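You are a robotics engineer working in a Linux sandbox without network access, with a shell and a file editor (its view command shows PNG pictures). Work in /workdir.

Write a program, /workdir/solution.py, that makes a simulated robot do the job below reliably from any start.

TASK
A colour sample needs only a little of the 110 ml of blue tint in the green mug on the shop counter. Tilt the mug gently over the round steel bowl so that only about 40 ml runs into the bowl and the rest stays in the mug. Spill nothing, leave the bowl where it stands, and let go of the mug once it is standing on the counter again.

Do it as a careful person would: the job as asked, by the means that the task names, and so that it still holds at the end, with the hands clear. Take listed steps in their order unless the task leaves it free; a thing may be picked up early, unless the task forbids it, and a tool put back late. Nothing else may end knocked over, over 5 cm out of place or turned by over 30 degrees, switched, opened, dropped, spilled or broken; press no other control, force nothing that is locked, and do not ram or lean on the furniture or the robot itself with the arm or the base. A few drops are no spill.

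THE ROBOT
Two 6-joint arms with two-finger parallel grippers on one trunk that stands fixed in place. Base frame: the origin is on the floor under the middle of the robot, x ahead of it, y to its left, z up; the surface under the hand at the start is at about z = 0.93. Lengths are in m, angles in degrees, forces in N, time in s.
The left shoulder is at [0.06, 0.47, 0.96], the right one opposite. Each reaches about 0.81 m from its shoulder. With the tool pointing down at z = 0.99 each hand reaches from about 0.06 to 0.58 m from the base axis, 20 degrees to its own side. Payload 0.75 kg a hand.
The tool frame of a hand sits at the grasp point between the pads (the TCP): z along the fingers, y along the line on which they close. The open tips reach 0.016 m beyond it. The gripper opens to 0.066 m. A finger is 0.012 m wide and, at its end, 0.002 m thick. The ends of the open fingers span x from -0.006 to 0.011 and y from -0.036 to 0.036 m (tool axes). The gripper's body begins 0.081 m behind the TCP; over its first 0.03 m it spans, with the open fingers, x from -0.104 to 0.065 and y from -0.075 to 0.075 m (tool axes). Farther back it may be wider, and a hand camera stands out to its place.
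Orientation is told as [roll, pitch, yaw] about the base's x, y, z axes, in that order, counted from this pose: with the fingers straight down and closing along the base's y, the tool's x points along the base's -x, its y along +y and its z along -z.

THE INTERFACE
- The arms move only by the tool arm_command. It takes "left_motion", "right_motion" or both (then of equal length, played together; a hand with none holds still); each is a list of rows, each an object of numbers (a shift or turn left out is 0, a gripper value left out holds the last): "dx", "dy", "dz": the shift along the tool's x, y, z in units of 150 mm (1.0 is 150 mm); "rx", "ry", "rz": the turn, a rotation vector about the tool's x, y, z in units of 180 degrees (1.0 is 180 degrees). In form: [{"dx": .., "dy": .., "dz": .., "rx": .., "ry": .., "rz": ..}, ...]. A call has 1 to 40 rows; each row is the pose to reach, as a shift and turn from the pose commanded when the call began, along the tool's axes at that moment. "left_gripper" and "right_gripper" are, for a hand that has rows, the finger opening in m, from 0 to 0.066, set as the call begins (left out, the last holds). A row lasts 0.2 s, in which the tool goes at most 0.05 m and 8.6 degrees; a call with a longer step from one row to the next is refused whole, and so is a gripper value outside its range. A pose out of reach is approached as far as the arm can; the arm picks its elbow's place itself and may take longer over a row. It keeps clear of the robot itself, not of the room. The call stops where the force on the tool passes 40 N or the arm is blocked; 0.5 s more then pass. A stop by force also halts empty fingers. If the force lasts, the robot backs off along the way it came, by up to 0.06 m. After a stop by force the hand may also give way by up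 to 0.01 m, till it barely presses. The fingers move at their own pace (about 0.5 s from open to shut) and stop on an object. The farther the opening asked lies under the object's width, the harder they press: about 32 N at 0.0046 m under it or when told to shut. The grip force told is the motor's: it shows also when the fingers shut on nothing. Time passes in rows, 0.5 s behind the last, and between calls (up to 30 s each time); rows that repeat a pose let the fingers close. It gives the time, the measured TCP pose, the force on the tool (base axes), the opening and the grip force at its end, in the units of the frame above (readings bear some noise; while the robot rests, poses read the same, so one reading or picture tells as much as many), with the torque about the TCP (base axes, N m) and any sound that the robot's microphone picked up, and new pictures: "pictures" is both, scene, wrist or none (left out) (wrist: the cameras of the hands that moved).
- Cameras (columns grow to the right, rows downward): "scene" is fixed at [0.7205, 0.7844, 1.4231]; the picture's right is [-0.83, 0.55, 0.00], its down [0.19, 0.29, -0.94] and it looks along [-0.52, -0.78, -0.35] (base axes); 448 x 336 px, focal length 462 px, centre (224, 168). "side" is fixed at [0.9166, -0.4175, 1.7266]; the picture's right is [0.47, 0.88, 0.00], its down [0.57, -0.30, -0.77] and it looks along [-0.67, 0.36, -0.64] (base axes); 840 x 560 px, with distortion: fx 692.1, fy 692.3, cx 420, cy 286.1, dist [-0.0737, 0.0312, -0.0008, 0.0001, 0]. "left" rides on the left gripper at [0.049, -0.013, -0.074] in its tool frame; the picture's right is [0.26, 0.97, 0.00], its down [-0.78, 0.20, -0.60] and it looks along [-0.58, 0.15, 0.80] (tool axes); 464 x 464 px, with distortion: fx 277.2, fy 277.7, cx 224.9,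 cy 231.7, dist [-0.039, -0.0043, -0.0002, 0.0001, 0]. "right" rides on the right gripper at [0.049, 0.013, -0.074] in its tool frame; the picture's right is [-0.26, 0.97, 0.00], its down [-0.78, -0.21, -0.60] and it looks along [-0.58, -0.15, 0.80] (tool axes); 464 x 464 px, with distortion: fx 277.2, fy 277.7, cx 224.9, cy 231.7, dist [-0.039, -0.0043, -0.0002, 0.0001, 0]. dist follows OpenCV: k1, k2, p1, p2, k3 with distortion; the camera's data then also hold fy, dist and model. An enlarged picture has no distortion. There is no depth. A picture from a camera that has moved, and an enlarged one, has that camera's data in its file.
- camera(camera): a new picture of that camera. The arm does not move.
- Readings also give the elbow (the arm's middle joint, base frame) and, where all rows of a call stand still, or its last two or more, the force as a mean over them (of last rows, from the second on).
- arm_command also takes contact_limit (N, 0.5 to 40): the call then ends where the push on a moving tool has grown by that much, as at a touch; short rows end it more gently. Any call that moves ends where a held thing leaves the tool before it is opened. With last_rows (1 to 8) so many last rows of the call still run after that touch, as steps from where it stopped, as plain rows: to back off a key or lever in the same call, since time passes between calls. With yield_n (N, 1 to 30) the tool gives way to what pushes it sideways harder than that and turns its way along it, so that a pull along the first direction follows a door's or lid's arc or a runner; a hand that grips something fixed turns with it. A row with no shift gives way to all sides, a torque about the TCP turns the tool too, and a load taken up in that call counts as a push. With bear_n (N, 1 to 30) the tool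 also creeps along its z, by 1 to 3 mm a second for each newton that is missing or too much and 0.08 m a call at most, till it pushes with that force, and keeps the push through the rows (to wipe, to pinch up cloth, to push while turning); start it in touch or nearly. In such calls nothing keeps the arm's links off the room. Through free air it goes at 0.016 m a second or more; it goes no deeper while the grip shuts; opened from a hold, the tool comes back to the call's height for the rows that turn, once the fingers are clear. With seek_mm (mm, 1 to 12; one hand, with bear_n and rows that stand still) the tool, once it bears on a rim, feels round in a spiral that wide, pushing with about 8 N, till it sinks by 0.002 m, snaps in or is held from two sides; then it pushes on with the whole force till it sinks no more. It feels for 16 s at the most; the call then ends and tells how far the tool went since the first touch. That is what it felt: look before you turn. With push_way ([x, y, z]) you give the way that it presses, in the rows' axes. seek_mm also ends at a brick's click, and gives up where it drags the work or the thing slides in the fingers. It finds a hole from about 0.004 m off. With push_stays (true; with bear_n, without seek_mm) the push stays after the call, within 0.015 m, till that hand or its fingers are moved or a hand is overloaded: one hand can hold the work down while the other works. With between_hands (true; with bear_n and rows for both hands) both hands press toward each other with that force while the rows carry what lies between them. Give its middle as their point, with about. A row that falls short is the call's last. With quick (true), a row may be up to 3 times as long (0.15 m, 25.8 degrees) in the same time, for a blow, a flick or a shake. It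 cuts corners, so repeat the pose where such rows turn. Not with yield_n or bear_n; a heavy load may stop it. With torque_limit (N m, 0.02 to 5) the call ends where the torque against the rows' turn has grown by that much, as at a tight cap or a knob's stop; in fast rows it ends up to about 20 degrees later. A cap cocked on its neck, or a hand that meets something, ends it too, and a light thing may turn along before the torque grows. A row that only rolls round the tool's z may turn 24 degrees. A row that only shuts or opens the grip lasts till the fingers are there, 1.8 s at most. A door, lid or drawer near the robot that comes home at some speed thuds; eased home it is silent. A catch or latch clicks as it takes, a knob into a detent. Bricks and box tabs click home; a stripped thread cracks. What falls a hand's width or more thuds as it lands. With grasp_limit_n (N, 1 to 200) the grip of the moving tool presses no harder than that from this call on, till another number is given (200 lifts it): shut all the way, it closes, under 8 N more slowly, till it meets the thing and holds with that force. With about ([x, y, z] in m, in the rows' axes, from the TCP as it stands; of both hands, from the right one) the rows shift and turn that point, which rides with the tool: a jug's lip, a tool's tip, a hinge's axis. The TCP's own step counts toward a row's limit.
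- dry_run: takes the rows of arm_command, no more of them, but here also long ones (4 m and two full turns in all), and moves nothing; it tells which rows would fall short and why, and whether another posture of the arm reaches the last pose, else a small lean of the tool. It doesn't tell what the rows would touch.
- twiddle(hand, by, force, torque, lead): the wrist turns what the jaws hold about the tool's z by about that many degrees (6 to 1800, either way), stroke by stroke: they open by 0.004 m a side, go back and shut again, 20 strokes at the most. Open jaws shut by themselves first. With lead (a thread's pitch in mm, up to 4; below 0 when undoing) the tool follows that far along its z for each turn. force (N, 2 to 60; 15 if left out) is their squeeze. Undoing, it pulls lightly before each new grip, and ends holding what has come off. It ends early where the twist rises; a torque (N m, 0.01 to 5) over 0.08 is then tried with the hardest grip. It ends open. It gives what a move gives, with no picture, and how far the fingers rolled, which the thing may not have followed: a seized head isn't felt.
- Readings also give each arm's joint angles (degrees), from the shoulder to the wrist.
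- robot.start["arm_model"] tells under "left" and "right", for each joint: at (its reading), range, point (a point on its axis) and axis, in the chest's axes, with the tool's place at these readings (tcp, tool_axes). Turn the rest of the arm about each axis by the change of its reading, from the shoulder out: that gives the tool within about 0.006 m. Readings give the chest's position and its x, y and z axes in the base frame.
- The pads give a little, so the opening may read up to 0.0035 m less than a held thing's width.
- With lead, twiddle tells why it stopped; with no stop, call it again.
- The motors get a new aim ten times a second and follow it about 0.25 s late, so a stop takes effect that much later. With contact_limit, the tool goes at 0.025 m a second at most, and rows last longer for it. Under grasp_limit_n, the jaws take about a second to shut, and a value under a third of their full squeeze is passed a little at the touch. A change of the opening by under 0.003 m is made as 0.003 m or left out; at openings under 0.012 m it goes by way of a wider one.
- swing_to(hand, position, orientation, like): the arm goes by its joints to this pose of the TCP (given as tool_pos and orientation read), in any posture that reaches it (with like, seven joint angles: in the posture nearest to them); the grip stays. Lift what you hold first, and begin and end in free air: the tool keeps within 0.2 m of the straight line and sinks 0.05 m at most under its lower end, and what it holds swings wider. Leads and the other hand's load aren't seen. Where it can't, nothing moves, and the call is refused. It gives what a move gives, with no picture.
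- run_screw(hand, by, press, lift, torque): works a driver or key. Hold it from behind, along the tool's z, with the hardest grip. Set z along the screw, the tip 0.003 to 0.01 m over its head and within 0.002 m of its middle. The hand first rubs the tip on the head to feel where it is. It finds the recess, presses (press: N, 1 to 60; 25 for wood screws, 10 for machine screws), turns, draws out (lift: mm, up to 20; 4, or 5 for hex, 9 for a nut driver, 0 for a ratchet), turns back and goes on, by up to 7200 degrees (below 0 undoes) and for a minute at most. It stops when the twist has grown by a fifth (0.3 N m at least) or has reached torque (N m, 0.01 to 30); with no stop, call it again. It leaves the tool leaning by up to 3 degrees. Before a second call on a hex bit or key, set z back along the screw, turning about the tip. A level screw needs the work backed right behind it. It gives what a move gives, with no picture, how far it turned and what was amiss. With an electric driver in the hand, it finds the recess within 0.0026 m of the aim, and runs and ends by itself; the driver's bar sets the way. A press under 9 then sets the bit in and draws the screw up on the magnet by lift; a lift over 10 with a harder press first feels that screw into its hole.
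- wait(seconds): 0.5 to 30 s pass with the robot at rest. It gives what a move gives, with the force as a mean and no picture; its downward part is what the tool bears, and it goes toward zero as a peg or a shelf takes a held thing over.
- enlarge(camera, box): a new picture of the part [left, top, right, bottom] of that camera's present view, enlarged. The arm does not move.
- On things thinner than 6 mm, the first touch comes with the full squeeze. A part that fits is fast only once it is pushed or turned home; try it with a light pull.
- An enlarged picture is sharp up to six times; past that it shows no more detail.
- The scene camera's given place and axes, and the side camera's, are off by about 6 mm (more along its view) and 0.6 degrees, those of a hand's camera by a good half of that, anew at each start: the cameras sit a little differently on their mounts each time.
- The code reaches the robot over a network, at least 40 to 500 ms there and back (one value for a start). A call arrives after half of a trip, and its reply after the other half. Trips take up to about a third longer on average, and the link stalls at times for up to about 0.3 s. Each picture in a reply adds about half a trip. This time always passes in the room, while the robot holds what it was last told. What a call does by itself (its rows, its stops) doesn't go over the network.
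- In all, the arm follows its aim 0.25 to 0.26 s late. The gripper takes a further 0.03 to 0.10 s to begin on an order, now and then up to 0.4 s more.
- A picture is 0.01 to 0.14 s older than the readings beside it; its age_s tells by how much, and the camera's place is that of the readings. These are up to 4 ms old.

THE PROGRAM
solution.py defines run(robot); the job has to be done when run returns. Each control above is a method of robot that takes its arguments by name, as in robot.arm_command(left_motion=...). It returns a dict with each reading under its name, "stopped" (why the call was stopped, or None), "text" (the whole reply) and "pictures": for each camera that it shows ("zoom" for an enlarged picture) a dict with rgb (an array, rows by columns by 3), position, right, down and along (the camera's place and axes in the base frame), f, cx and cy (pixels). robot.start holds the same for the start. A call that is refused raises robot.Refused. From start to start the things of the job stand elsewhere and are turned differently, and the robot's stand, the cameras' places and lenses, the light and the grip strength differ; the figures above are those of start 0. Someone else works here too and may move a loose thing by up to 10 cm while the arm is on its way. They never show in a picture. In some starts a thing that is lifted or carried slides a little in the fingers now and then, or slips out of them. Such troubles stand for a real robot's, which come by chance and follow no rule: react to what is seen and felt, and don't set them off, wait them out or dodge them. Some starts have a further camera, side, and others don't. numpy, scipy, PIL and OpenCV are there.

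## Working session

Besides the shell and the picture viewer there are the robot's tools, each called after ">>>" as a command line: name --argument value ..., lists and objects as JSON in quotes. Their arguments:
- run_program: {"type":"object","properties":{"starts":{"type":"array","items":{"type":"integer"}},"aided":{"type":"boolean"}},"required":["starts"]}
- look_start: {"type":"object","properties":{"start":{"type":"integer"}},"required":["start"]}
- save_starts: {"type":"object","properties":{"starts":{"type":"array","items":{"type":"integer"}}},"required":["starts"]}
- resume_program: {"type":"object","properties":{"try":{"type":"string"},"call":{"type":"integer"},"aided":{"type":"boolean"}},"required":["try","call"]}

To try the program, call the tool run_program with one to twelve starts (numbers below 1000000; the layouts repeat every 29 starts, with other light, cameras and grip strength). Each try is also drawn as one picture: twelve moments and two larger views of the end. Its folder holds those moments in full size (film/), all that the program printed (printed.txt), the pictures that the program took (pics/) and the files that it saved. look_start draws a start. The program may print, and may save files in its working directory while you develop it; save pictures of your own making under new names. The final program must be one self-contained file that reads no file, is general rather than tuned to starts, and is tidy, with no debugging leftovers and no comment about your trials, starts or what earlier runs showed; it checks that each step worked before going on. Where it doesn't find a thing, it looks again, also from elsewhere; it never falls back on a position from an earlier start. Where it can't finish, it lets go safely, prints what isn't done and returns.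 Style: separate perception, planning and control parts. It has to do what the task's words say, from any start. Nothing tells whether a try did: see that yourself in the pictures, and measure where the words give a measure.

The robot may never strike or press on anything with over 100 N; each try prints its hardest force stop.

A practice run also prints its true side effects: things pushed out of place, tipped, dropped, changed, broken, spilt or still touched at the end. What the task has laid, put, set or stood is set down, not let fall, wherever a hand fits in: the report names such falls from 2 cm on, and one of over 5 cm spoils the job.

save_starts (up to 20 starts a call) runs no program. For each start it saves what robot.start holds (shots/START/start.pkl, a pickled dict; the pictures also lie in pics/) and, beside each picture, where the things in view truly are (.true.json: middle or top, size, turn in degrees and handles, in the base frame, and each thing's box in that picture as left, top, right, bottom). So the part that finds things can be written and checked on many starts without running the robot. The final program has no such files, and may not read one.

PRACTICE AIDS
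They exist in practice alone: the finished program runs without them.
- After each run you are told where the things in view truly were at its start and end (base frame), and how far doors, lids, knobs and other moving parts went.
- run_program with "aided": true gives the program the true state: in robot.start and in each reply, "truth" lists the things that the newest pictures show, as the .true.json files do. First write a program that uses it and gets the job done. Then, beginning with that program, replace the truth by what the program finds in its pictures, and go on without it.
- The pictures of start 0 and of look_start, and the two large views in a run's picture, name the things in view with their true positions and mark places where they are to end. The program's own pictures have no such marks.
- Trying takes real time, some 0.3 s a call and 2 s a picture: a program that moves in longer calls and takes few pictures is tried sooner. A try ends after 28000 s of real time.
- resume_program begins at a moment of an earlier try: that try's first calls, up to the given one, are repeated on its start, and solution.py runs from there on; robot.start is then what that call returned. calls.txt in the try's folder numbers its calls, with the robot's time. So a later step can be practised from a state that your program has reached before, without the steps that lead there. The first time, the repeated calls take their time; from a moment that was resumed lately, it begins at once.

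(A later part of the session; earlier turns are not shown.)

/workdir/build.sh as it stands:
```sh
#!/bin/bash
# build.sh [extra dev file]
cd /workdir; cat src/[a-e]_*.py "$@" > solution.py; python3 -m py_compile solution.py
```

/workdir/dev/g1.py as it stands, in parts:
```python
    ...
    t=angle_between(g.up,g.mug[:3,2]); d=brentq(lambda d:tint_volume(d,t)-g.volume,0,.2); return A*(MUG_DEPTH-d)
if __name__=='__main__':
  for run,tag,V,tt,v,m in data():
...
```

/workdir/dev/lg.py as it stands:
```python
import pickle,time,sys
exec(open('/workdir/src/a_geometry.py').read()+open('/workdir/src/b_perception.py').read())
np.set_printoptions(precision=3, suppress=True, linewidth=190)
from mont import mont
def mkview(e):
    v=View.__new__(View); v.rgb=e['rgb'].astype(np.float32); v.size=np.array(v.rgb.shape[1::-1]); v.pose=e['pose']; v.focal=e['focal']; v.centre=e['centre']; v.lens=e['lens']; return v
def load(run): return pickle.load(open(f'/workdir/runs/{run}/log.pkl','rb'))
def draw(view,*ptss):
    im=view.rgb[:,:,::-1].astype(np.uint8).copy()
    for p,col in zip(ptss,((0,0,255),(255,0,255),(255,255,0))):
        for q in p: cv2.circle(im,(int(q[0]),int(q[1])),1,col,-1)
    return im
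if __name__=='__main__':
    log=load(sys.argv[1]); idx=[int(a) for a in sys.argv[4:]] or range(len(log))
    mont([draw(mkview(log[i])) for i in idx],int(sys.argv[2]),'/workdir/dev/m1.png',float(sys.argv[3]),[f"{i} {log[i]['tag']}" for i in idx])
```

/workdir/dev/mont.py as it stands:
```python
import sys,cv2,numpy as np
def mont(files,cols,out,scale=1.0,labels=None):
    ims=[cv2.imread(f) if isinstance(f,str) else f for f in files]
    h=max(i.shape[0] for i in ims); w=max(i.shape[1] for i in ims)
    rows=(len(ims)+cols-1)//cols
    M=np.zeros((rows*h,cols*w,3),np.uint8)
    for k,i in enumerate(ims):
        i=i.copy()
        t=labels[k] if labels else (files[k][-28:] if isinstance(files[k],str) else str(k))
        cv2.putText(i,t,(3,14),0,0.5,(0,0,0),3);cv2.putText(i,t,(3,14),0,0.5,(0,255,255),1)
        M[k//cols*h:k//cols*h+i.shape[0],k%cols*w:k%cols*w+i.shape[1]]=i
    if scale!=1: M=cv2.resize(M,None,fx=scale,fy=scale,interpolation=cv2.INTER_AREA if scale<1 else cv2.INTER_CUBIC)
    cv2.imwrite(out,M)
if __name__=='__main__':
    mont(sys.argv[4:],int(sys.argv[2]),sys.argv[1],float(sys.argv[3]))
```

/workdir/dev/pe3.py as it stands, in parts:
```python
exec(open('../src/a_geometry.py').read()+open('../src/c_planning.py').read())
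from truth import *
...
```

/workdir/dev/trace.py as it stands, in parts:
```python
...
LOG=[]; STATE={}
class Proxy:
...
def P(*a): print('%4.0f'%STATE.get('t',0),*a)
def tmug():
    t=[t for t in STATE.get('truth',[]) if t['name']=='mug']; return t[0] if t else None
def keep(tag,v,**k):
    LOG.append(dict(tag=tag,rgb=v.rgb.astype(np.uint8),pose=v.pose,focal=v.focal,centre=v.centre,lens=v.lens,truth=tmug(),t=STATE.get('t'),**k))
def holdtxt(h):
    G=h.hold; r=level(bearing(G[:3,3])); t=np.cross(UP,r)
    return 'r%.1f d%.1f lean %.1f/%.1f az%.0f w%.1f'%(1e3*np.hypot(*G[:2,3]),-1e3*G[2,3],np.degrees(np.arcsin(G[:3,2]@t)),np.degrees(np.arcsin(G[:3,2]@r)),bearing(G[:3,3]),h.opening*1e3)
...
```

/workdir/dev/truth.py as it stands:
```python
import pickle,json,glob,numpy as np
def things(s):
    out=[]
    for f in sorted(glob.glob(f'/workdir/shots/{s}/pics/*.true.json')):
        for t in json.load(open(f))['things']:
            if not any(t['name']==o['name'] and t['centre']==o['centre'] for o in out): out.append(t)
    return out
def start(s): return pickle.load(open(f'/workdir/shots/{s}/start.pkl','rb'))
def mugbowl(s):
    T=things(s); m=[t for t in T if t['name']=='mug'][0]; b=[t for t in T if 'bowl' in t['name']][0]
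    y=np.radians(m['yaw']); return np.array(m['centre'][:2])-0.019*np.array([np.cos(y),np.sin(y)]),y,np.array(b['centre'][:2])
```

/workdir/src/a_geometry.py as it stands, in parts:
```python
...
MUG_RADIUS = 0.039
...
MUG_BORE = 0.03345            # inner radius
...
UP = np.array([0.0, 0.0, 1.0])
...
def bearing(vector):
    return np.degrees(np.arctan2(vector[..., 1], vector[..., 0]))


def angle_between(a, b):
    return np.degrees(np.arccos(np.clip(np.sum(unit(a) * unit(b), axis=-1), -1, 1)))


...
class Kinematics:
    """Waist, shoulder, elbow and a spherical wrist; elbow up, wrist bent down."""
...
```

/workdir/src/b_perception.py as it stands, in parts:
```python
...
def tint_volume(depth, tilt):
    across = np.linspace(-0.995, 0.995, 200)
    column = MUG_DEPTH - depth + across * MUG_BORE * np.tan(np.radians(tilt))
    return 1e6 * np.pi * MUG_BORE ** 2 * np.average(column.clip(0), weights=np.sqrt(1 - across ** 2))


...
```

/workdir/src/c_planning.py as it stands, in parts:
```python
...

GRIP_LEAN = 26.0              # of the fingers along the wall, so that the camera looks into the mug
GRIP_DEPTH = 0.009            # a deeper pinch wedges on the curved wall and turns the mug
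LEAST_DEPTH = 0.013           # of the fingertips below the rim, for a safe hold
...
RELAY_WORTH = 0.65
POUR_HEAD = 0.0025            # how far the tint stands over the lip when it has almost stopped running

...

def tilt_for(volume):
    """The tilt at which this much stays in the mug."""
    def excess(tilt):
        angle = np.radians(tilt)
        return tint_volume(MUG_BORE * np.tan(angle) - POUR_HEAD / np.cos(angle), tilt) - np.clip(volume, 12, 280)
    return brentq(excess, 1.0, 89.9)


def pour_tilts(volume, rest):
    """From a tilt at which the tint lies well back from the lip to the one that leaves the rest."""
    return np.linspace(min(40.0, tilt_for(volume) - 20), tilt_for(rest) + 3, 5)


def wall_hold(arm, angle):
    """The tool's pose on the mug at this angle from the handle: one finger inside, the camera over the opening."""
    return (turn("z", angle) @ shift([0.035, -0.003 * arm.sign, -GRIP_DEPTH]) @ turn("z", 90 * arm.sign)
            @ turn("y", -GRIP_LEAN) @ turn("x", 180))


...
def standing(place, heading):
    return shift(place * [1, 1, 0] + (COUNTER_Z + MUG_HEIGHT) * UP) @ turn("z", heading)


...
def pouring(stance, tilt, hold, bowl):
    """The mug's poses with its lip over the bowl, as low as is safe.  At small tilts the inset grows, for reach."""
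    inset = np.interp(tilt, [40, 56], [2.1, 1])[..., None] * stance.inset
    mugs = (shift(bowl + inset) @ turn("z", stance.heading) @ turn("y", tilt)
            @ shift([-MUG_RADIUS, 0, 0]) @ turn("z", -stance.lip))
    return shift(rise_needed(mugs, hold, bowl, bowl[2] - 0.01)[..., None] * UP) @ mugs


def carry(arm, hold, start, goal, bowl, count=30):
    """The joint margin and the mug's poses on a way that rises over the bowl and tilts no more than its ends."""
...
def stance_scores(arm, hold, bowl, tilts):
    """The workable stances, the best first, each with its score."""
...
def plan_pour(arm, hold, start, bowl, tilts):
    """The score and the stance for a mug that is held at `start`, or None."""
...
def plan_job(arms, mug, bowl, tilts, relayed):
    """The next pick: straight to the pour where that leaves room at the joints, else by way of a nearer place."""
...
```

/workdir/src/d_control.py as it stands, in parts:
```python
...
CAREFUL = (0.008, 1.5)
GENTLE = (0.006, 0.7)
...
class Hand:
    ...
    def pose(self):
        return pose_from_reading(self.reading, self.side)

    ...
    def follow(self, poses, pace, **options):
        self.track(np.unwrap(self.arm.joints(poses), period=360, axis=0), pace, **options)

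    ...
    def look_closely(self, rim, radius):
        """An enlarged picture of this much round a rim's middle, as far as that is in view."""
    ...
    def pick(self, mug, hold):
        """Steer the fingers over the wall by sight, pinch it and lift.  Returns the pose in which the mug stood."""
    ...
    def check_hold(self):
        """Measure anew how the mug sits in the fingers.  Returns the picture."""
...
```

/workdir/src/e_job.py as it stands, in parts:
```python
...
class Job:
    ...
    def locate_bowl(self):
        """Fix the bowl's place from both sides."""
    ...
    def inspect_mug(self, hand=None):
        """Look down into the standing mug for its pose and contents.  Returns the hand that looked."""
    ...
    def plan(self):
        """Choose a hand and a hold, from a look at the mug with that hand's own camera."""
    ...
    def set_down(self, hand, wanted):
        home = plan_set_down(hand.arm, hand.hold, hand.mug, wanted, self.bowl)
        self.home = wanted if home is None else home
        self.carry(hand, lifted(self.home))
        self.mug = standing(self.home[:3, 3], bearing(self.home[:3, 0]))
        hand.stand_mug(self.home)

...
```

```bash
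cd /workdir/dev && cat > pe.py <<'E'
import time,sys
exec(''.join(open('/workdir/src/'+f).read() for f in('a_geometry.py','b_perception.py','c_planning.py')))
from truth import start,mugbowl
S=start(0); arms=[Kinematics(S,s) for s in('left','right')]
def ev(mug,bowl,V=90):
    tilts=pour_tilts(V,V-40); out=''; relayed=False
    for k in range(3):
        p=plan_job(arms,mug,bowl,tilts,relayed)
        if not p: return out+'NO'
        out+='%s%.1f'%('LR'[arms.index(p.arm)],p.score)
        if p.relay is None: return out
        out+='>'; mug=p.relay; relayed=True
    return out+'LOOP'
def layouts():
    for s in range(29):
        m,y,b=mugbowl(s); yield s,standing(np.r_[m,0],np.degrees(y)),np.r_[b,1.0]
if __name__=='__main__':
    for GRIP_LEAN,GRIP_DEPTH in eval(sys.argv[1]):
        t=time.time(); print(GRIP_LEAN,GRIP_DEPTH,' '.join('%d:%s'%(s,ev(m,b,80)) for s,m,b in layouts()),round(time.time()-t))
E
sed -i 's/shift(\[0.035, -0.003 \* arm.sign, -GRIP_DEPTH\])/shift([0.035, 0.0, -GRIP_DEPTH])/' ../src/c_planning.py; python3 pe.py "[(26,.009),(21,.020),(16,.026),(10,.032)]"
```

```text
26 0.009 0:L7.3 1:L7.8>R13.2 2:L10.4 3:L9.2 4:L7.8>R13.1 5:L12.4 6:L12.0 7:L4.7>L7.3 8:L7.7>R13.3 9:L8.4 10:L12.2 11:L9.3 12:L8.9 13:L11.3 14:L13.1 15:L11.7 16:L7.8>R13.2 17:L10.2 18:L8.7 19:L8.8 20:L7.8>R13.3 21:L2.2>L3.3 22:L10.5 23:L7.0 24:L11.7 25:L8.7 26:L7.4>R13.2 27:L7.7>R12.9 28:L10.7 9
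21 0.02 0:L5.2 1:L7.8>R13.1 2:L10.1 3:L7.8 4:L7.7>R12.9 5:L11.9 6:L11.8 7:L2.6>L4.0 8:L7.7>R13.2 9:L8.5 10:L11.9 11:L9.0 12:L7.3 13:L10.1 14:L12.9 15:L10.4 16:L7.8>R13.1 17:L9.3 18:L8.3 19:L7.3 20:L7.8>R13.2 21:NO 22:L9.2 23:L1.1 24:L11.7 25:L7.8>R13.2 26:L4.3>R6.9 27:L6.1>R8.4 28:L9.4 11
16 0.026 0:NO 1:L7.5>R8.0 2:L9.0 3:L7.2 4:L7.2>R13.0 5:L11.7 6:L10.5 7:NO 8:L7.7>R0.4 9:L7.4 10:L10.6 11:L7.4 12:L4.6 13:L9.1 14:L12.6 15:L9.2 16:L7.8>R13.1 17:L8.9 18:L4.7>L7.3 19:L3.9 20:L7.4>R13.0 21:NO 22:L8.4 23:NO 24:L10.5 25:L7.8>R13.1 26:NO 27:L2.6>R4.7 28:L9.1 12
10 0.032 0:NO 1:NO 2:L7.4 3:L0.9 4:L1.6>R2.8 5:L9.9 6:L9.1 7:NO 8:NO 9:L5.6 10:L9.4 11:L4.1 12:NO 13:L5.8>L9.1 14:L11.9 15:L7.4 16:L7.3>R1.2 17:L7.3 18:L2.2>L3.3 19:NO 20:L1.1>R1.7 21:NO 22:L7.2 23:NO 24:L9.0 25:L6.3>R8.5 26:NO 27:NO 28:L7.3 18
```

```bash
cd /workdir/dev && cat > pe5.py <<'E'
from pe import *
import pe
for s,m,b in layouts():
    d=[np.linalg.norm((b-a.shoulder)[:2]) for a in arms]; dm=[np.linalg.norm((m[:3,3]-a.shoulder)[:2]) for a in arms]
    if d[0]<0.64: continue
    out='%2d bowl %.2f %.2f dL %.2f dR %.2f mug %.2f %.2f dR %.2f h%4.0f|'%(s,b[0],b[1],d[0],d[1],m[0,3],m[1,3],dm[1],bearing(m[:3,0]))
    for t0 in (40,56,64):
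        out+=' t%d:'%t0
        for pe.GRIP_LEAN,pe.GRIP_DEPTH in((24,.02),(16,.02),(8,.02)):
            best=max([sc for an in(90,-90,180) for sc,_ in stance_scores(arms[0],wall_hold(arms[0],an),b,np.linspace(t0,80,5))[:1]],default=-1)
            out+=' %4.1f'%best
    print(out)
E
python3 pe5.py
```

```text
 0 bowl 0.44 -0.10 dL 0.68 dR 0.53 mug 0.40 0.23 dR 0.77 h  70| t40:  7.2 -1.0 -1.0 t56:  9.7  7.3  0.4 t64: 12.0 10.3  7.3
 1 bowl 0.38 -0.14 dL 0.69 dR 0.46 mug 0.40 0.20 dR 0.75 h  71| t40:  5.2 -1.0 -1.0 t56:  9.0  5.6 -1.0 t64: 11.7 10.0  7.3
 3 bowl 0.39 -0.09 dL 0.65 dR 0.51 mug 0.46 0.13 dR 0.72 h -31| t40:  9.0  7.2 -1.0 t56: 11.9 10.3  7.4 t64: 12.6 12.1 10.4
 4 bowl 0.38 -0.17 dL 0.72 dR 0.44 mug 0.38 0.18 dR 0.73 h -44| t40: -1.0 -1.0 -1.0 t56:  4.8 -1.0 -1.0 t64:  8.0  5.5 -1.0
 7 bowl 0.44 -0.10 dL 0.68 dR 0.53 mug 0.51 0.17 dR 0.78 h  84| t40:  7.2 -1.0 -1.0 t56:  9.8  7.2 -1.0 t64: 11.9 10.1  7.2
 8 bowl 0.31 -0.21 dL 0.73 dR 0.36 mug 0.39 0.19 dR 0.74 h-103| t40: -1.0 -1.0 -1.0 t56:  1.2 -1.0 -1.0 t64:  7.0  3.2 -1.0
12 bowl 0.41 -0.10 dL 0.66 dR 0.51 mug 0.43 0.25 dR 0.81 h -77| t40:  7.5  4.4 -1.0 t56: 11.7 10.0  6.0 t64: 12.1 11.8 10.0
16 bowl 0.30 -0.20 dL 0.71 dR 0.36 mug 0.32 0.05 dR 0.58 h -42| t40: -1.0 -1.0 -1.0 t56:  4.9 -1.0 -1.0 t64:  8.9  5.9 -1.0
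18 bowl 0.37 -0.09 dL 0.64 dR 0.49 mug 0.49 0.12 dR 0.74 h-167| t40:  9.2  7.3  0.1 t56: 12.1 10.4  8.9 t64: 12.8 12.2 10.5
19 bowl 0.47 -0.05 dL 0.66 dR 0.59 mug 0.46 0.18 dR 0.76 h  51| t40:  7.5  3.6 -1.0 t56: 11.8  9.5  5.0 t64: 12.2 11.9 10.2
20 bowl 0.45 -0.21 dL 0.78 dR 0.47 mug 0.36 0.17 dR 0.71 h  66| t40: -1.0 -1.0 -1.0 t56: -1.0 -1.0 -1.0 t64: -1.0 -1.0 -1.0
21 bowl 0.46 -0.11 dL 0.71 dR 0.54 mug 0.51 0.13 dR 0.76 h-172| t40:  0.6 -1.0 -1.0 t56:  6.4  1.4 -1.0 t64: 10.3  7.3  1.7
23 bowl 0.44 -0.11 dL 0.69 dR 0.53 mug 0.47 0.15 dR 0.74 h  47| t40:  4.7 -1.0 -1.0 t56:  8.7  5.3 -1.0 t64: 11.7  9.0  5.4
25 bowl 0.34 -0.14 dL 0.67 dR 0.43 mug 0.43 0.31 dR 0.86 h  81| t40:  7.4  3.3 -1.0 t56: 10.7 10.0  3.6 t64: 12.0 11.8 10.0
26 bowl 0.43 -0.17 dL 0.74 dR 0.48 mug 0.43 0.34 dR 0.89 h -74| t40: -1.0 -1.0 -1.0 t56: -1.0 -1.0 -1.0 t64:  3.5 -1.0 -1.0
27 bowl 0.40 -0.14 dL 0.70 dR 0.48 mug 0.50 0.11 dR 0.73 h  50| t40:  1.9 -1.0 -1.0 t56:  7.6  2.4 -1.0 t64: 11.1  8.2  5.6
```

```bash
cd /workdir && python3 - <<'E'
import re
p='src/c_planning.py'; s=open(p).read()
a=s.index('def tilt_for'); b=s.index('def wall_hold')
s=s[:a]+'''def tilt_for(volume, freeboard):
    """The tilt at which this much tint stands so far below the lip."""
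    tilts = np.arange(80.0, 19.0, -1.0)
    depths = MUG_BORE * np.tan(np.radians(tilts)) + freeboard / np.cos(np.radians(tilts))
    return np.interp(volume, [tint_volume(depth, tilt) for depth, tilt in zip(depths, tilts)], tilts)


def pour_tilts(volume, rest):
    """From a tilt at which the tint lies well back from the lip to one that leaves less than the rest."""
    return np.linspace(tilt_for(volume, SAFE_FREEBOARD), tilt_for(rest, -POUR_HEAD) + 3, 5)


'''+s[b:]
s=s.replace('GRIP_LEAN = 26.0 ','GRIP_LEAN = 24.0 ').replace('GRIP_DEPTH = 0.009 ','GRIP_DEPTH = 0.020 ')
s=s.replace('POUR_HEAD = 0.0025 ','SAFE_FREEBOARD = 0.011\nPOUR_HEAD = 0.0025 ')
s=s.replace("inset = np.interp(tilt, [40, 56], [2.1, 1])[..., None] * stance.inset","inset = stance.inset")
open(p,'w').write(s)
E
cat > dev/e9.py <<'E'

def run(robot):
    import io,contextlib
    robot=Proxy(robot); j=Job(robot); f=open('full.txt','w'); out=[]
    try:
      with contextlib.redirect_stdout(f):
        j.locate_bowl(); h,plan=j.plan(); V0=j.volume
        j.home=h.pick(j.mug,plan.hold); tilts=pour_tilts(V0,V0-40)
        st=plan_pour(h.arm,h.hold,h.mug,j.bowl,tilts)[1]; j.carry(h,pouring(st,tilts[0],h.hold,j.bowl))
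        h.check_hold(); H=h.hold.copy(); cur=[tilts[0]]
        def to(t,pace=GENTLE):
            h.follow(pouring(st,np.linspace(cur[0],t,6),H,j.bowl)@H,pace); cur[0]=t
        def pic(tag,w=1.0):
            if w: robot.wait(seconds=w)
            v=h.look_closely(h.pose@np.linalg.inv(H),MUG_RADIUS+0.008); m=h.pose@np.linalg.inv(H)
            keep(tag,v,mug=m,tool=h.pose,side=h.side,V0=V0,want=cur[0],ft=h.reading[h.side+'_ft_force'])
            P(tag,'want %.1f read %.1f true'%(cur[0],angle_between(m[:3,2],UP)),tmug() and tmug()['tilt'])
        pic('pre'); on=tilt_for(V0,0)
        for t in (on-6,on-3): to(t); pic('pre')
        for k in range(9):
            t=on+1+2*k
            to(t); pic('top',0); pic('top',3)
            to(t-7); pic('back')
        to(tilts[0],CAREFUL); pic('low')
        j.tilted=True; j.set_down(h,j.home); j.inspect_mug(h)
      print('V0 %.1f end %.1f on %.1f'%(V0,j.volume,on),holdtxt(type('o',(),dict(hold=H,opening=0))))
    except Exception: print(traceback.format_exc()[-600:])
    pickle.dump(LOG,open('log.pkl','wb'))
E
./build.sh dev/trace.py dev/e9.py; cd dev; python3 pe.py "[(24,.020),(16,.026)]"; python3 - <<'E'
from pe import *
for V in (110,100,90,75,60,45,35,25): print(V,[round(float(tilt_for(V,f)),1) for f in (.011,.005,0,-.0025,-.005)])
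E
```

```text
24 0.02 0:L9.5 1:L8.9 2:L12.0 3:L11.8 4:L7.8>R13.6 5:L13.0 6:L12.7 7:L6.4>L3.6 8:L7.7>R13.1 9:L11.2 10:L12.8 11:L12.0 12:L11.0 13:L12.9 14:L13.3 15:L12.5 16:L7.8>R13.6 17:L11.9 18:L12.0 19:L11.7 20:L7.8>R13.5 21:L5.9 22:L12.3 23:L8.7 24:L12.9 25:L10.4 26:L7.4>R12.5 27:L7.7>R13.0 28:L12.5 6
16 0.026 0:L7.2 1:L7.5>R8.1 2:L11.7 3:L10.2 4:L7.2>R13.3 5:L12.4 6:L12.1 7:L1.5>L6.5 8:L7.7>R12.2 9:L10.5 10:L12.3 11:L10.4 12:L9.0 13:L10.4 14:L13.0 15:L11.9 16:L7.8>R13.4 17:L11.3 18:L7.0 19:L8.9 20:L7.4>R13.3 21:NO 22:L11.7 23:L3.8 24:L12.9 25:L8.7 26:NO 27:NO 28:L10.7 9
110 [49.5, 55.2, 60.2, 62.8, 65.6]
100 [51.3, 57.0, 62.0, 64.7, 67.5]
90 [53.2, 58.9, 63.9, 66.6, 69.4]
75 [56.1, 61.8, 66.9, 69.6, 72.6]
60 [59.3, 65.0, 70.1, 72.9, 75.9]
45 [62.9, 68.5, 73.6, 76.5, 79.6]
35 [65.5, 71.1, 76.2, 79.1, 80.0]
25 [68.4, 73.9, 79.0, 80.0, 80.0]
```

>>> run_program --starts '[29,5,14,6]' --aided true

```text
start 29: the program ran to its end; ended at 263 s after 133 calls; force stops 0; side effects: none; picture: runs/016_start29/film.png
truly, at the start (base frame, m): mug middle [0.403, 0.245, 0.977], turned 70.0 degrees; cleaner bowl middle [0.437, -0.097, 0.965], turned 26.0 degrees; button blank middle [0.563, -0.46, 0.937], turned 0.0 degrees; button blank middle [0.563, -0.4, 0.937], turned 0.0 degrees; coat button middle [0.56, -0.59, 0.937], turned 0.0 degrees; blank dish middle [0.585, -0.425, 0.941], turned 90.0 degrees; coat button middle [0.56, -0.63, 0.937], turned 0.0 degrees; leather disc middle [0.606, -0.46, 0.935], turned 0.0 degrees; leather disc middle [0.606, -0.4, 0.935], turned 0.0 degrees; coat button middle [0.56, -0.67, 0.937], turned 0.0 degrees; coat button middle [0.61, -0.59, 0.937], turned 0.0 degrees; wool cone middle [0.575, 0.203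, 0.99], turned 0.0 degrees; button dish middle [0.585, -0.65, 0.941], turned 90.0 degrees; coat button middle [0.61, -0.63, 0.937], turned 0.0 degrees; coat button middle [0.56, -0.71, 0.937], turned 0.0 degrees; leather luggage tag middle [0.57, -0.245, 0.931], turned 90.0 degrees
truly, at the end (base frame, m): mug middle [0.403, 0.241, 0.977], turned 68.0 degrees; cleaner bowl middle [0.437, -0.097, 0.965], turned 26.0 degrees; wool cone middle [0.575, 0.203, 0.99], turned 0.0 degrees; wool cone middle [0.575, 0.318, 0.99], turned 0.0 degrees; ribbon reel middle [0.575, 0.463, 0.944], turned 0.0 degrees; ribbon meter crank middle [0.729, 0.335, 0.98], turned to -0.0 degrees (shut 0.0, open 360.0); brass eyelet middle [0.585, -0.078, 0.936], turned 0.0 degrees; ribbon reel middle [0.575, 0.578, 0.944], turned 0.0 degrees; eyelet dish middle [0.585, -0.1, 0.941], turned 90.0 degrees
truly, parts that move: ribbon meter crank turns from 0 (shut) to 360 (open) degrees: -0 at the start, -0 to -0 on the way, -0 at the end; wool winder crank turns from 0 (shut) to 360 (open) degrees: -0 at the start, -0 to -0 on the way, -0 at the end; wool winder turntable turns from 0 (shut) to 360 (open) degrees: -0 at the start, -0 to -0 on the way, -0 at the end; eyelet press lever turns from 0 (shut) to 55 (open) degrees: -0 at the start, -0 to -0 on the way, -0 at the end; eyelet press ram slides from 0 (shut) to 37 (open) mm: 0 at the start, 0 to 0 on the way, 0 at the end; eyelet press punch slides from 0 (shut) to 10 (open) mm: -0 at the start, -0 to -0 on the way, -0 at the end
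V0 85.4 end 24.5 on 64.8 r35.4 d16.8 lean -20.3/0.1 az89 w0.0

start 5: the program ran to its end; ended at 222 s after 127 calls; force stops 0; side effects: none; picture: runs/016_start5/film.png
truly, at the start (base frame, m): mug middle [0.404, 0.392, 0.977], turned -30.0 degrees; cleaner bowl middle [0.438, 0.036, 0.965], turned 100.0 degrees; button blank middle [0.563, -0.41, 0.937], turned 0.0 degrees; coat button middle [0.56, -0.54, 0.937], turned 0.0 degrees; coat button middle [0.56, -0.58, 0.937], turned 0.0 degrees; button blank middle [0.563, -0.35, 0.937], turned 0.0 degrees; blank dish middle [0.585, -0.375, 0.941], turned 90.0 degrees; coat button middle [0.56, -0.62, 0.937], turned 0.0 degrees; wool cone middle [0.575, 0.34, 0.99], turned 0.0 degrees; leather disc middle [0.606, -0.41, 0.935], turned 0.0 degrees; button dish middle [0.585, -0.6, 0.941], turned 90.0 degrees; coat button middle [0.61, -0.54, 0.937], turned 0.0 degrees; coat button middle [0.56, -0.66, 0.937], turned 0.0 degrees; leather disc middle [0.606, -0.35, 0.935], turned 0.0 degrees; coat button middle [0.61, -0.58, 0.937], turned 0.0 degrees; wool cone middle [0.575, 0.455, 0.99], turned 0.0 degrees
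truly, at the end (base frame, m): mug middle [0.402, 0.39, 0.977], turned -31.0 degrees; cleaner bowl middle [0.438, 0.036, 0.965], turned 100.0 degrees; wool cone middle [0.575, 0.34, 0.99], turned 0.0 degrees; wool cone middle [0.575, 0.455, 0.99], turned 0.0 degrees; ribbon reel middle [0.575, 0.6, 0.944], turned 0.0 degrees; ribbon meter crank middle [0.729, 0.385, 0.98], turned to -0.0 degrees (shut 0.0, open 360.0); ribbon reel middle [0.575, 0.715, 0.944], turned 0.0 degrees
truly, parts that move: ribbon meter crank turns from 0 (shut) to 360 (open) degrees: -0 at the start, -0 to -0 on the way, -0 at the end; ribbon meter turntable turns from 0 (shut) to 360 (open) degrees: -0 at the start, -0 to -0 on the way, -0 at the end; ribbon pinch lever turns from 0 (shut) to 60 (open) degrees: 0 at the start, 0 to 0 on the way, 0 at the end; wool winder crank turns from 0 (shut) to 360 (open) degrees: -0 at the start, -0 to -0 on the way, -0 at the end; wool winder turntable turns from 0 (shut) to 360 (open) degrees: -0 at the start, -0 to -0 on the way, -0 at the end; eyelet press lever turns from 0 (shut) to 55 (open) degrees: -0 at the start, -0 to -0 on the way, -0 at the end; eyelet press ram slides from 0 (shut) to 37 (open) mm: 0 at the start, 0 to 0 on the way, 0 at the end; eyelet press punch slides from 0 (shut) to 10 (open) mm: -0 at the start, -0 to -0 on the way, -0 at the end
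V0 76.6 end 14.0 on 66.6 r34.9 d19.4 lean -21.4/-0.6 az159 w0.0

start 14: the program ran to its end; ended at 224 s after 131 calls; force stops 0; side effects: none; picture: runs/016_start14/film.png
truly, at the start (base frame, m): mug middle [0.348, 0.364, 0.977], turned 175.0 degrees; cleaner bowl middle [0.346, 0.02, 0.965], turned 121.0 degrees; button blank middle [0.563, -0.46, 0.937], turned 0.0 degrees; button blank middle [0.563, -0.4, 0.937], turned 0.0 degrees; coat button middle [0.56, -0.59, 0.937], turned 0.0 degrees; blank dish middle [0.585, -0.425, 0.941], turned 90.0 degrees; coat button middle [0.56, -0.63, 0.937], turned 0.0 degrees; leather disc middle [0.606, -0.46, 0.935], turned 0.0 degrees; leather disc middle [0.606, -0.4, 0.935], turned 0.0 degrees; coat button middle [0.56, -0.67, 0.937], turned 0.0 degrees; coat button middle [0.61, -0.59, 0.937], turned 0.0 degrees; wool cone middle [0.575, 0.35, 0.99], turned 0.0 degrees; button dish middle [0.585, -0.65, 0.941], turned 90.0 degrees; coat button middle [0.61, -0.63, 0.937], turned 0.0 degrees; wool cone middle [0.575, 0.235, 0.99], turned 0.0 degrees; coat button middle [0.56, -0.71, 0.937], turned 0.0 degrees
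truly, at the end (base frame, m): mug middle [0.347, 0.36, 0.977], turned 178.0 degrees; cleaner bowl middle [0.346, 0.02, 0.965], turned 121.0 degrees; wool cone middle [0.575, 0.35, 0.99], turned 0.0 degrees; wool cone middle [0.575, 0.235, 0.99], turned 0.0 degrees; ribbon reel middle [0.575, 0.495, 0.944], turned 0.0 degrees; ribbon reel middle [0.575, 0.61, 0.944], turned 0.0 degrees; ribbon meter crank middle [0.729, 0.335, 0.98], turned to -0.0 degrees (shut 0.0, open 360.0)
truly, parts that move: ribbon meter crank turns from 0 (shut) to 360 (open) degrees: -0 at the start, -0 to -0 on the way, -0 at the end; ribbon pinch lever turns from 0 (shut) to 60 (open) degrees: 0 at the start, 0 to 0 on the way, 0 at the end; wool winder crank turns from 0 (shut) to 360 (open) degrees: -0 at the start, -0 to -0 on the way, -0 at the end; wool winder turntable turns from 0 (shut) to 360 (open) degrees: -0 at the start, -0 to -0 on the way, -0 at the end; ribbon meter turntable turns from 0 (shut) to 360 (open) degrees: -0 at the start, -0 to -0 on the way, -0 at the end
V0 88.2 end 36.3 on 64.3 r33.3 d18.9 lean -15.3/-1.2 az-57 w0.0

start 6: the program ran to its end; ended at 54 s after 33 calls; force stops 0; side effects: none; picture: runs/016_start6/film.png
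truly, at the start (base frame, m): mug middle [0.367, 0.26, 0.977], turned -62.0 degrees; cleaner bowl middle [0.359, -0.036, 0.965], turned 85.0 degrees; coat button middle [0.56, -0.54, 0.937], turned 0.0 degrees; button blank middle [0.563, -0.41, 0.937], turned 0.0 degrees; coat button middle [0.56, -0.58, 0.937], turned 0.0 degrees; button blank middle [0.563, -0.35, 0.937], turned 0.0 degrees; coat button middle [0.56, -0.62, 0.937], turned 0.0 degrees; blank dish middle [0.585, -0.375, 0.941], turned 90.0 degrees; wool cone middle [0.575, 0.243, 0.99], turned 0.0 degrees; button dish middle [0.585, -0.6, 0.941], turned 90.0 degrees; leather disc middle [0.606, -0.41, 0.935], turned 0.0 degrees; coat button middle [0.61, -0.54, 0.937], turned 0.0 degrees; coat button middle [0.56, -0.66, 0.937], turned 0.0 degrees; coat button middle [0.61, -0.58, 0.937], turned 0.0 degrees; leather disc middle [0.606, -0.35, 0.935], turned 0.0 degrees; wool cone middle [0.575, 0.358, 0.99], turned 0.0 degrees
truly, at the end (base frame, m): mug middle [0.37, 0.259, 0.977], turned -68.0 degrees; cleaner bowl middle [0.359, -0.036, 0.965], turned 85.0 degrees; wool cone middle [0.575, 0.243, 0.99], turned 0.0 degrees; wool cone middle [0.575, 0.358, 0.99], turned 0.0 degrees; ribbon reel middle [0.575, 0.503, 0.944], turned 0.0 degrees; brass eyelet middle [0.585, -0.028, 0.936], turned 0.0 degrees; ribbon meter crank middle [0.729, 0.385, 0.98], turned to -0.0 degrees (shut 0.0, open 360.0); eyelet dish middle [0.585, -0.05, 0.941], turned 90.0 degrees; brass eyelet middle [0.585, -0.074, 0.936], turned 0.0 degrees; wool winder crank middle [0.735, 0.06, 0.985], turned to -0.0 degrees (shut 0.0, open 360.0); ribbon reel middle [0.575, 0.618, 0.944], turned 0.0 degrees
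truly, parts that move: ribbon meter crank turns from 0 (shut) to 360 (open) degrees: -0 at the start, -0 to -0 on the way, -0 at the end; wool winder crank turns from 0 (shut) to 360 (open) degrees: -0 at the start, -0 to -0 on the way, -0 at the end
e "solution.py", line 842, in follow
    self.track(np.unwrap(self.arm.joints(poses), period=360, axis=0), pace, **options)
    ~~~~~~~~~~^^^^^^^^^^^^^^^^^^^^^^^^^^^^^^^^^^^^^^^^^^^^^^^^^^^^^^^^^^^^^^^^^^^^^^^^
  File "solution.py", line 839, in track
    self.play(np.array(aims), opening)
    ~~~~~~~~~^^^^^^^^^^^^^^^^^^^^^^^^^
  File "solution.py", line 818, in play
    raise Trouble(f"the {self.side} arm was stopped: {self.reading['stopped']}")
<run_path>.Trouble: the left arm was stopped: stopped in row 7 (left hand): the held thing left the tool; the commanded pose is now the measured one
```

```bash
cd /workdir && cat runs/016_start6/full.txt | cut -c1-150; tail -8 runs/016_start6/calls.txt; grep -v servo runs/016_start29/full.txt | cut -c1-130; cd dev; python3 -c "
from lg import *
log=load('016_start29'); idx=[i for i,e in enumerate(log) if e['tag'] in('pre','top','back','low')]
idx=idx[:3]+idx[3:15]+idx[-4:]
mont([draw(mkview(log[i])) for i in idx],4,'/workdir/dev/m1.png',0.5,['%d %s %.1f'%(i,log[i]['tag'],log[i]['want']) for i in idx])"
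```

```text
  19 bowl [ 0.349 -0.042  1.   ] [array([ 0.344, -0.046]), array([ 0.34 , -0.034])]
  31 mug left [0.356 0.278] hdl -64 V 100.6 rest 60.6
  31 plan left score 12.4 az 160 False
  36   servo [-1.  1.  1.] lean 1.6 F15
  39   servo [ 2.  0. -1.] lean 1.8 F8
  42   servo [ 2.  1. -0.] lean 1.5 F7
  45   hold r33.6 d20.4 lean -22.6/2.1 az159 w8.3 tilt 1.2 true 2 F6 q [  37  -14  119  -18   60 -131]
  50   hold r35.0 d19.0 lean -18.1/-0.9 az159 w7.6 tilt 4.8 true 6 F14 q [  37  -16  113  -17   67 -133]
26 42.5 s arm_command
27 42.8 s enlarge
28 45.0 s arm_command
29 45.4 s enlarge
30 48.2 s arm_command
31 50.3 s arm_command
32 50.7 s enlarge
33 53.5 s arm_command
  14 bowl [ 0.44  -0.104  1.   ] [array([ 0.456, -0.094]), array([ 0.432, -0.098])]
  26 mug left [0.402 0.232] hdl 70 V 85.4 rest 45.4
  26 plan left score 8.7 az 90 False
  47   hold r33.8 d16.7 lean -22.4/2.6 az87 w7.3 tilt 5.4 true 2 F10 q [ 49  12  88 -24  93 -60]
  52   hold r34.5 d17.1 lean -20.4/-0.1 az88 w6.5 tilt 6.8 true 4 F13 q [ 49  11  82 -24  99 -63]
  56   hold r35.1 d17.1 lean -20.5/0.4 az87 w6.5 tilt 19.9 true 17 F22 q [ 58  21  67 -39  98 -95]
  62   hold r35.6 d17.3 lean -19.5/-0.4 az90 w6.5 tilt 38.3 true 35 F24 q [  63   27   61  -53   75 -126]
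  69   hold r35.7 d16.8 lean -20.3/-0.1 az90 w6.5 tilt 53.2 true 52 F28 q [  59   34   54  -51   35 -154]
  71   hold r35.4 d16.8 lean -20.3/0.1 az89 w6.5 tilt 53.8 true 53 F24 q [  59   34   56  -53   33 -151]
  74 pre want 54.1 read 53.8 true 52
  79 pre want 58.8 read 58.1 true 57
  84 pre want 61.8 read 61.9 true 60
  87 top want 65.8 read 65.7 true 64
  91 top want 65.8 read 65.7 true 64
  97 back want 58.8 read 59.6 true 58
 102 top want 67.8 read 67.9 true 66
 106 top want 67.8 read 67.9 true 66
 112 back want 60.8 read 61.3 true 60
 117 top want 69.8 read 69.5 true 68
 121 top want 69.8 read 69.5 true 68
 127 back want 62.8 read 62.8 true 61
 132 top want 71.8 read 71.6 true 70
 136 top want 71.8 read 71.6 true 70
 142 back want 64.8 read 64.7 true 63
 147 top want 73.8 read 73.5 true 72
 151 top want 73.8 read 73.5 true 72
 157 back want 66.8 read 66.7 true 65
 162 top want 75.8 read 75.9 true 74
 166 top want 75.8 read 75.9 true 75
 172 back want 68.8 read 68.8 true 67
 177 top want 77.8 read 78.0 true 76
 181 top want 77.8 read 78.0 true 76
 187 back want 70.8 read 70.6 true 69
 192 top want 79.8 read 80.0 true 78
 196 top want 79.8 read 80.0 true 78
 202 back want 72.8 read 72.7 true 71
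 206 top want 81.8 read 82.1 true 81
 211 top want 81.8 read 82.1 true 80
 217 back want 74.8 read 75.0 true 74
 223 low want 54.1 read 53.7 true 53
 228   hold r35.0 d17.3 lean -18.7/-0.5 az90 w6.2 tilt 39.0 true 36 F29 q [  63   29   59  -53   73 -130]
 234   hold r35.0 d16.6 lean -19.3/-0.2 az89 w6.2 tilt 19.0 true 16 F26 q [  57   22   64  -37   97 -101]
 240   hold r34.4 d16.4 lean -18.9/-0.7 az89 w6.2 tilt 3.6 true 0 F22 q [ 47   9  84 -21  95 -64]
 260 mug left [0.401 0.229] hdl 68 V 24.5 rest 45.4
```

View /workdir/dev/m1.png

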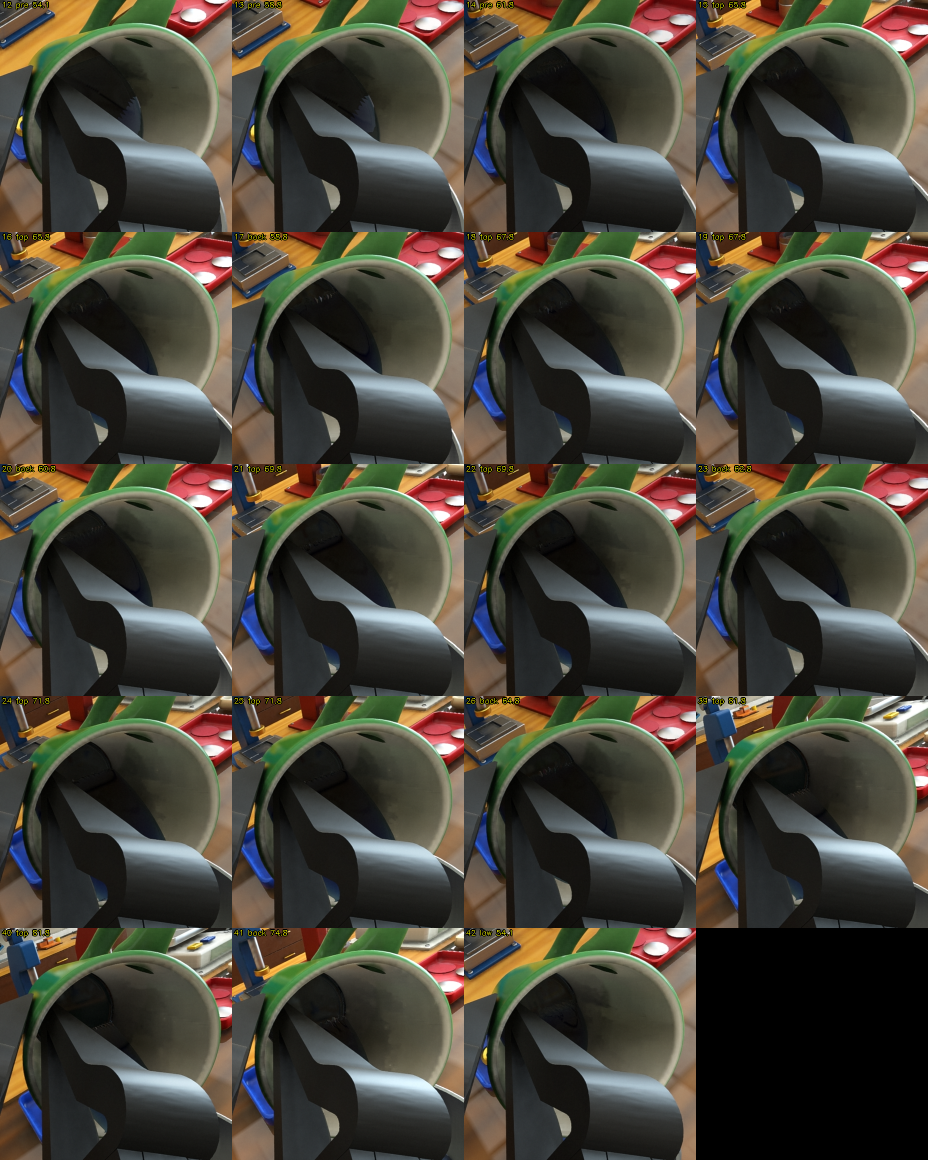

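```bash
cd /workdir; for s in 5 14; do grep -v servo runs/016_start$s/full.txt | awk '/hold|mug/{print substr($0,1,100)} /pre|top|back|low/{printf "%s %s/%s; ",$2,$6,$8}'; done; cd dev; python3 -c "
from lg import *
ims=[];lab=[]
for r in ('5','14'):
  log=load('016_start'+r); idx=[i for i,e in enumerate(log) if e['tag'] in('pre','top','back','low')]
  idx=[idx[k] for k in (0,2,4,5,10,11,16,17)]
  ims+=[draw(mkview(log[i])) for i in idx]; lab+=['%d %s %.1f'%(i,log[i]['tag'],log[i]['want']) for i in idx]
mont(ims,4,'/workdir/dev/m1.png',0.55,lab)"
```

```text
  23 mug left [0.39  0.393] hdl -32 V 76.6 rest 36.6
  37   hold r34.3 d19.5 lean -23.5/1.5 az157 w8.2 tilt 1.5 true 1 F11 q [  23  -18  122  -23   64 -1
  42   hold r34.4 d19.8 lean -21.6/-0.5 az157 w7.8 tilt 3.3 true 3 F15 q [  22  -19  116  -22   71 -
  45   hold r35.4 d20.1 lean -21.6/-0.5 az158 w7.8 tilt 19.2 true 19 F17 q [  42   -7  105  -37   74
  49   hold r35.3 d19.6 lean -21.5/-0.4 az158 w7.8 tilt 37.1 true 37 F20 q [  54    7   91  -53   68
  53   hold r35.2 d19.8 lean -21.7/-0.7 az159 w7.8 tilt 55.8 true 55 F22 q [  58   20   78  -72   51
  55   hold r34.9 d19.4 lean -21.4/-0.6 az159 w7.8 tilt 55.9 true 55 F21 q [  58   20   79  -72   50
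pre 55.9/55; pre 60.1/60; pre 63.7/63; top 67.6/67; top 67.6/67; back 60.9/60; top 69.6/70; top 69.6/69; back 62.7/62; top 71.3/71; top 71.3/71; back 64.5/64; top 74.0/74; top 74.0/74; back 66.3/66; top 75.7/76; top 75.7/76; back 68.8/68; top 77.1/77; top 77.1/77; back 70.7/70; top 79.8/80; top 79.8/80; back 72.4/72; top 81.9/82; top 81.9/82; back 74.4/74; top 83.6/84; top 83.6/84; back 76.6/77; low 55.2/54;  196   hold r35.9 d16.8 lean -16.6/-1.3 az161 w6.6 tilt 41.9 true 41 F22 q [  54    8   89  -54   68
 200   hold r35.2 d16.6 lean -17.0/-1.6 az161 w6.6 tilt 19.0 true 19 F18 q [  41   -4   99  -32   78
 203   hold r35.4 d16.8 lean -16.8/-1.9 az160 w6.6 tilt 1.6 true 0 F15 q [  18  -18  113  -14   73 -
 220 mug left [0.388 0.392] hdl -34 V 14.0 rest 36.6
  26 mug left [0.371 0.361] hdl 172 V 88.2 rest 48.2
  41   hold r31.6 d20.8 lean -22.3/3.0 az-62 w7.8 tilt 4.8 true 3 F5 q [  29  -21  125  -24   61 -12
  46   hold r33.2 d19.3 lean -15.3/-1.7 az-57 w5.9 tilt 11.5 true 8 F13 q [  29  -23  120  -23   68 
  49   hold r33.4 d18.6 lean -15.4/-1.4 az-57 w5.9 tilt 21.6 true 20 F16 q [  48   -9  104  -33   79
  52   hold r33.4 d18.8 lean -15.3/-1.2 az-57 w5.9 tilt 37.3 true 36 F15 q [  62    8   84  -46   87
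  56   hold r33.0 d18.6 lean -15.2/-1.1 az-58 w5.6 tilt 53.2 true 51 F24 q [  70   25   62  -59   86
  58   hold r33.3 d18.9 lean -15.3/-1.2 az-57 w5.6 tilt 53.6 true 51 F23 q [  70   25   62  -59   86
pre 53.6/51; pre 58.4/56; pre 60.9/59; top 65.3/63; top 65.3/63; back 58.7/56; top 67.0/65; top 67.0/65; back 60.5/58; top 68.9/66; top 68.9/66; back 62.4/60; top 70.9/68; top 70.9/68; back 64.8/62; top 72.9/70; top 72.9/70; back 66.8/64; top 74.7/72; top 74.7/72; back 68.5/66; top 76.8/74; top 76.8/74; back 70.7/68; top 78.5/76; top 78.5/76; back 73.1/70; top 80.6/78; top 80.6/78; back 75.0/72; low 53.5/50;  199   hold r33.2 d19.0 lean -14.6/-0.7 az-57 w5.6 tilt 36.8 true 35 F20 q [  62   10   80  -45   89
 203   hold r33.2 d18.9 lean -14.5/-0.9 az-57 w5.6 tilt 19.8 true 18 F17 q [  47   -5   98  -29   84
 206   hold r33.1 d19.3 lean -14.5/-1.4 az-56 w5.6 tilt 3.0 true 0 F14 q [  24  -19  114  -13   73 -
 222 mug left [0.37  0.359] hdl 176 V 36.3 rest 48.2
```

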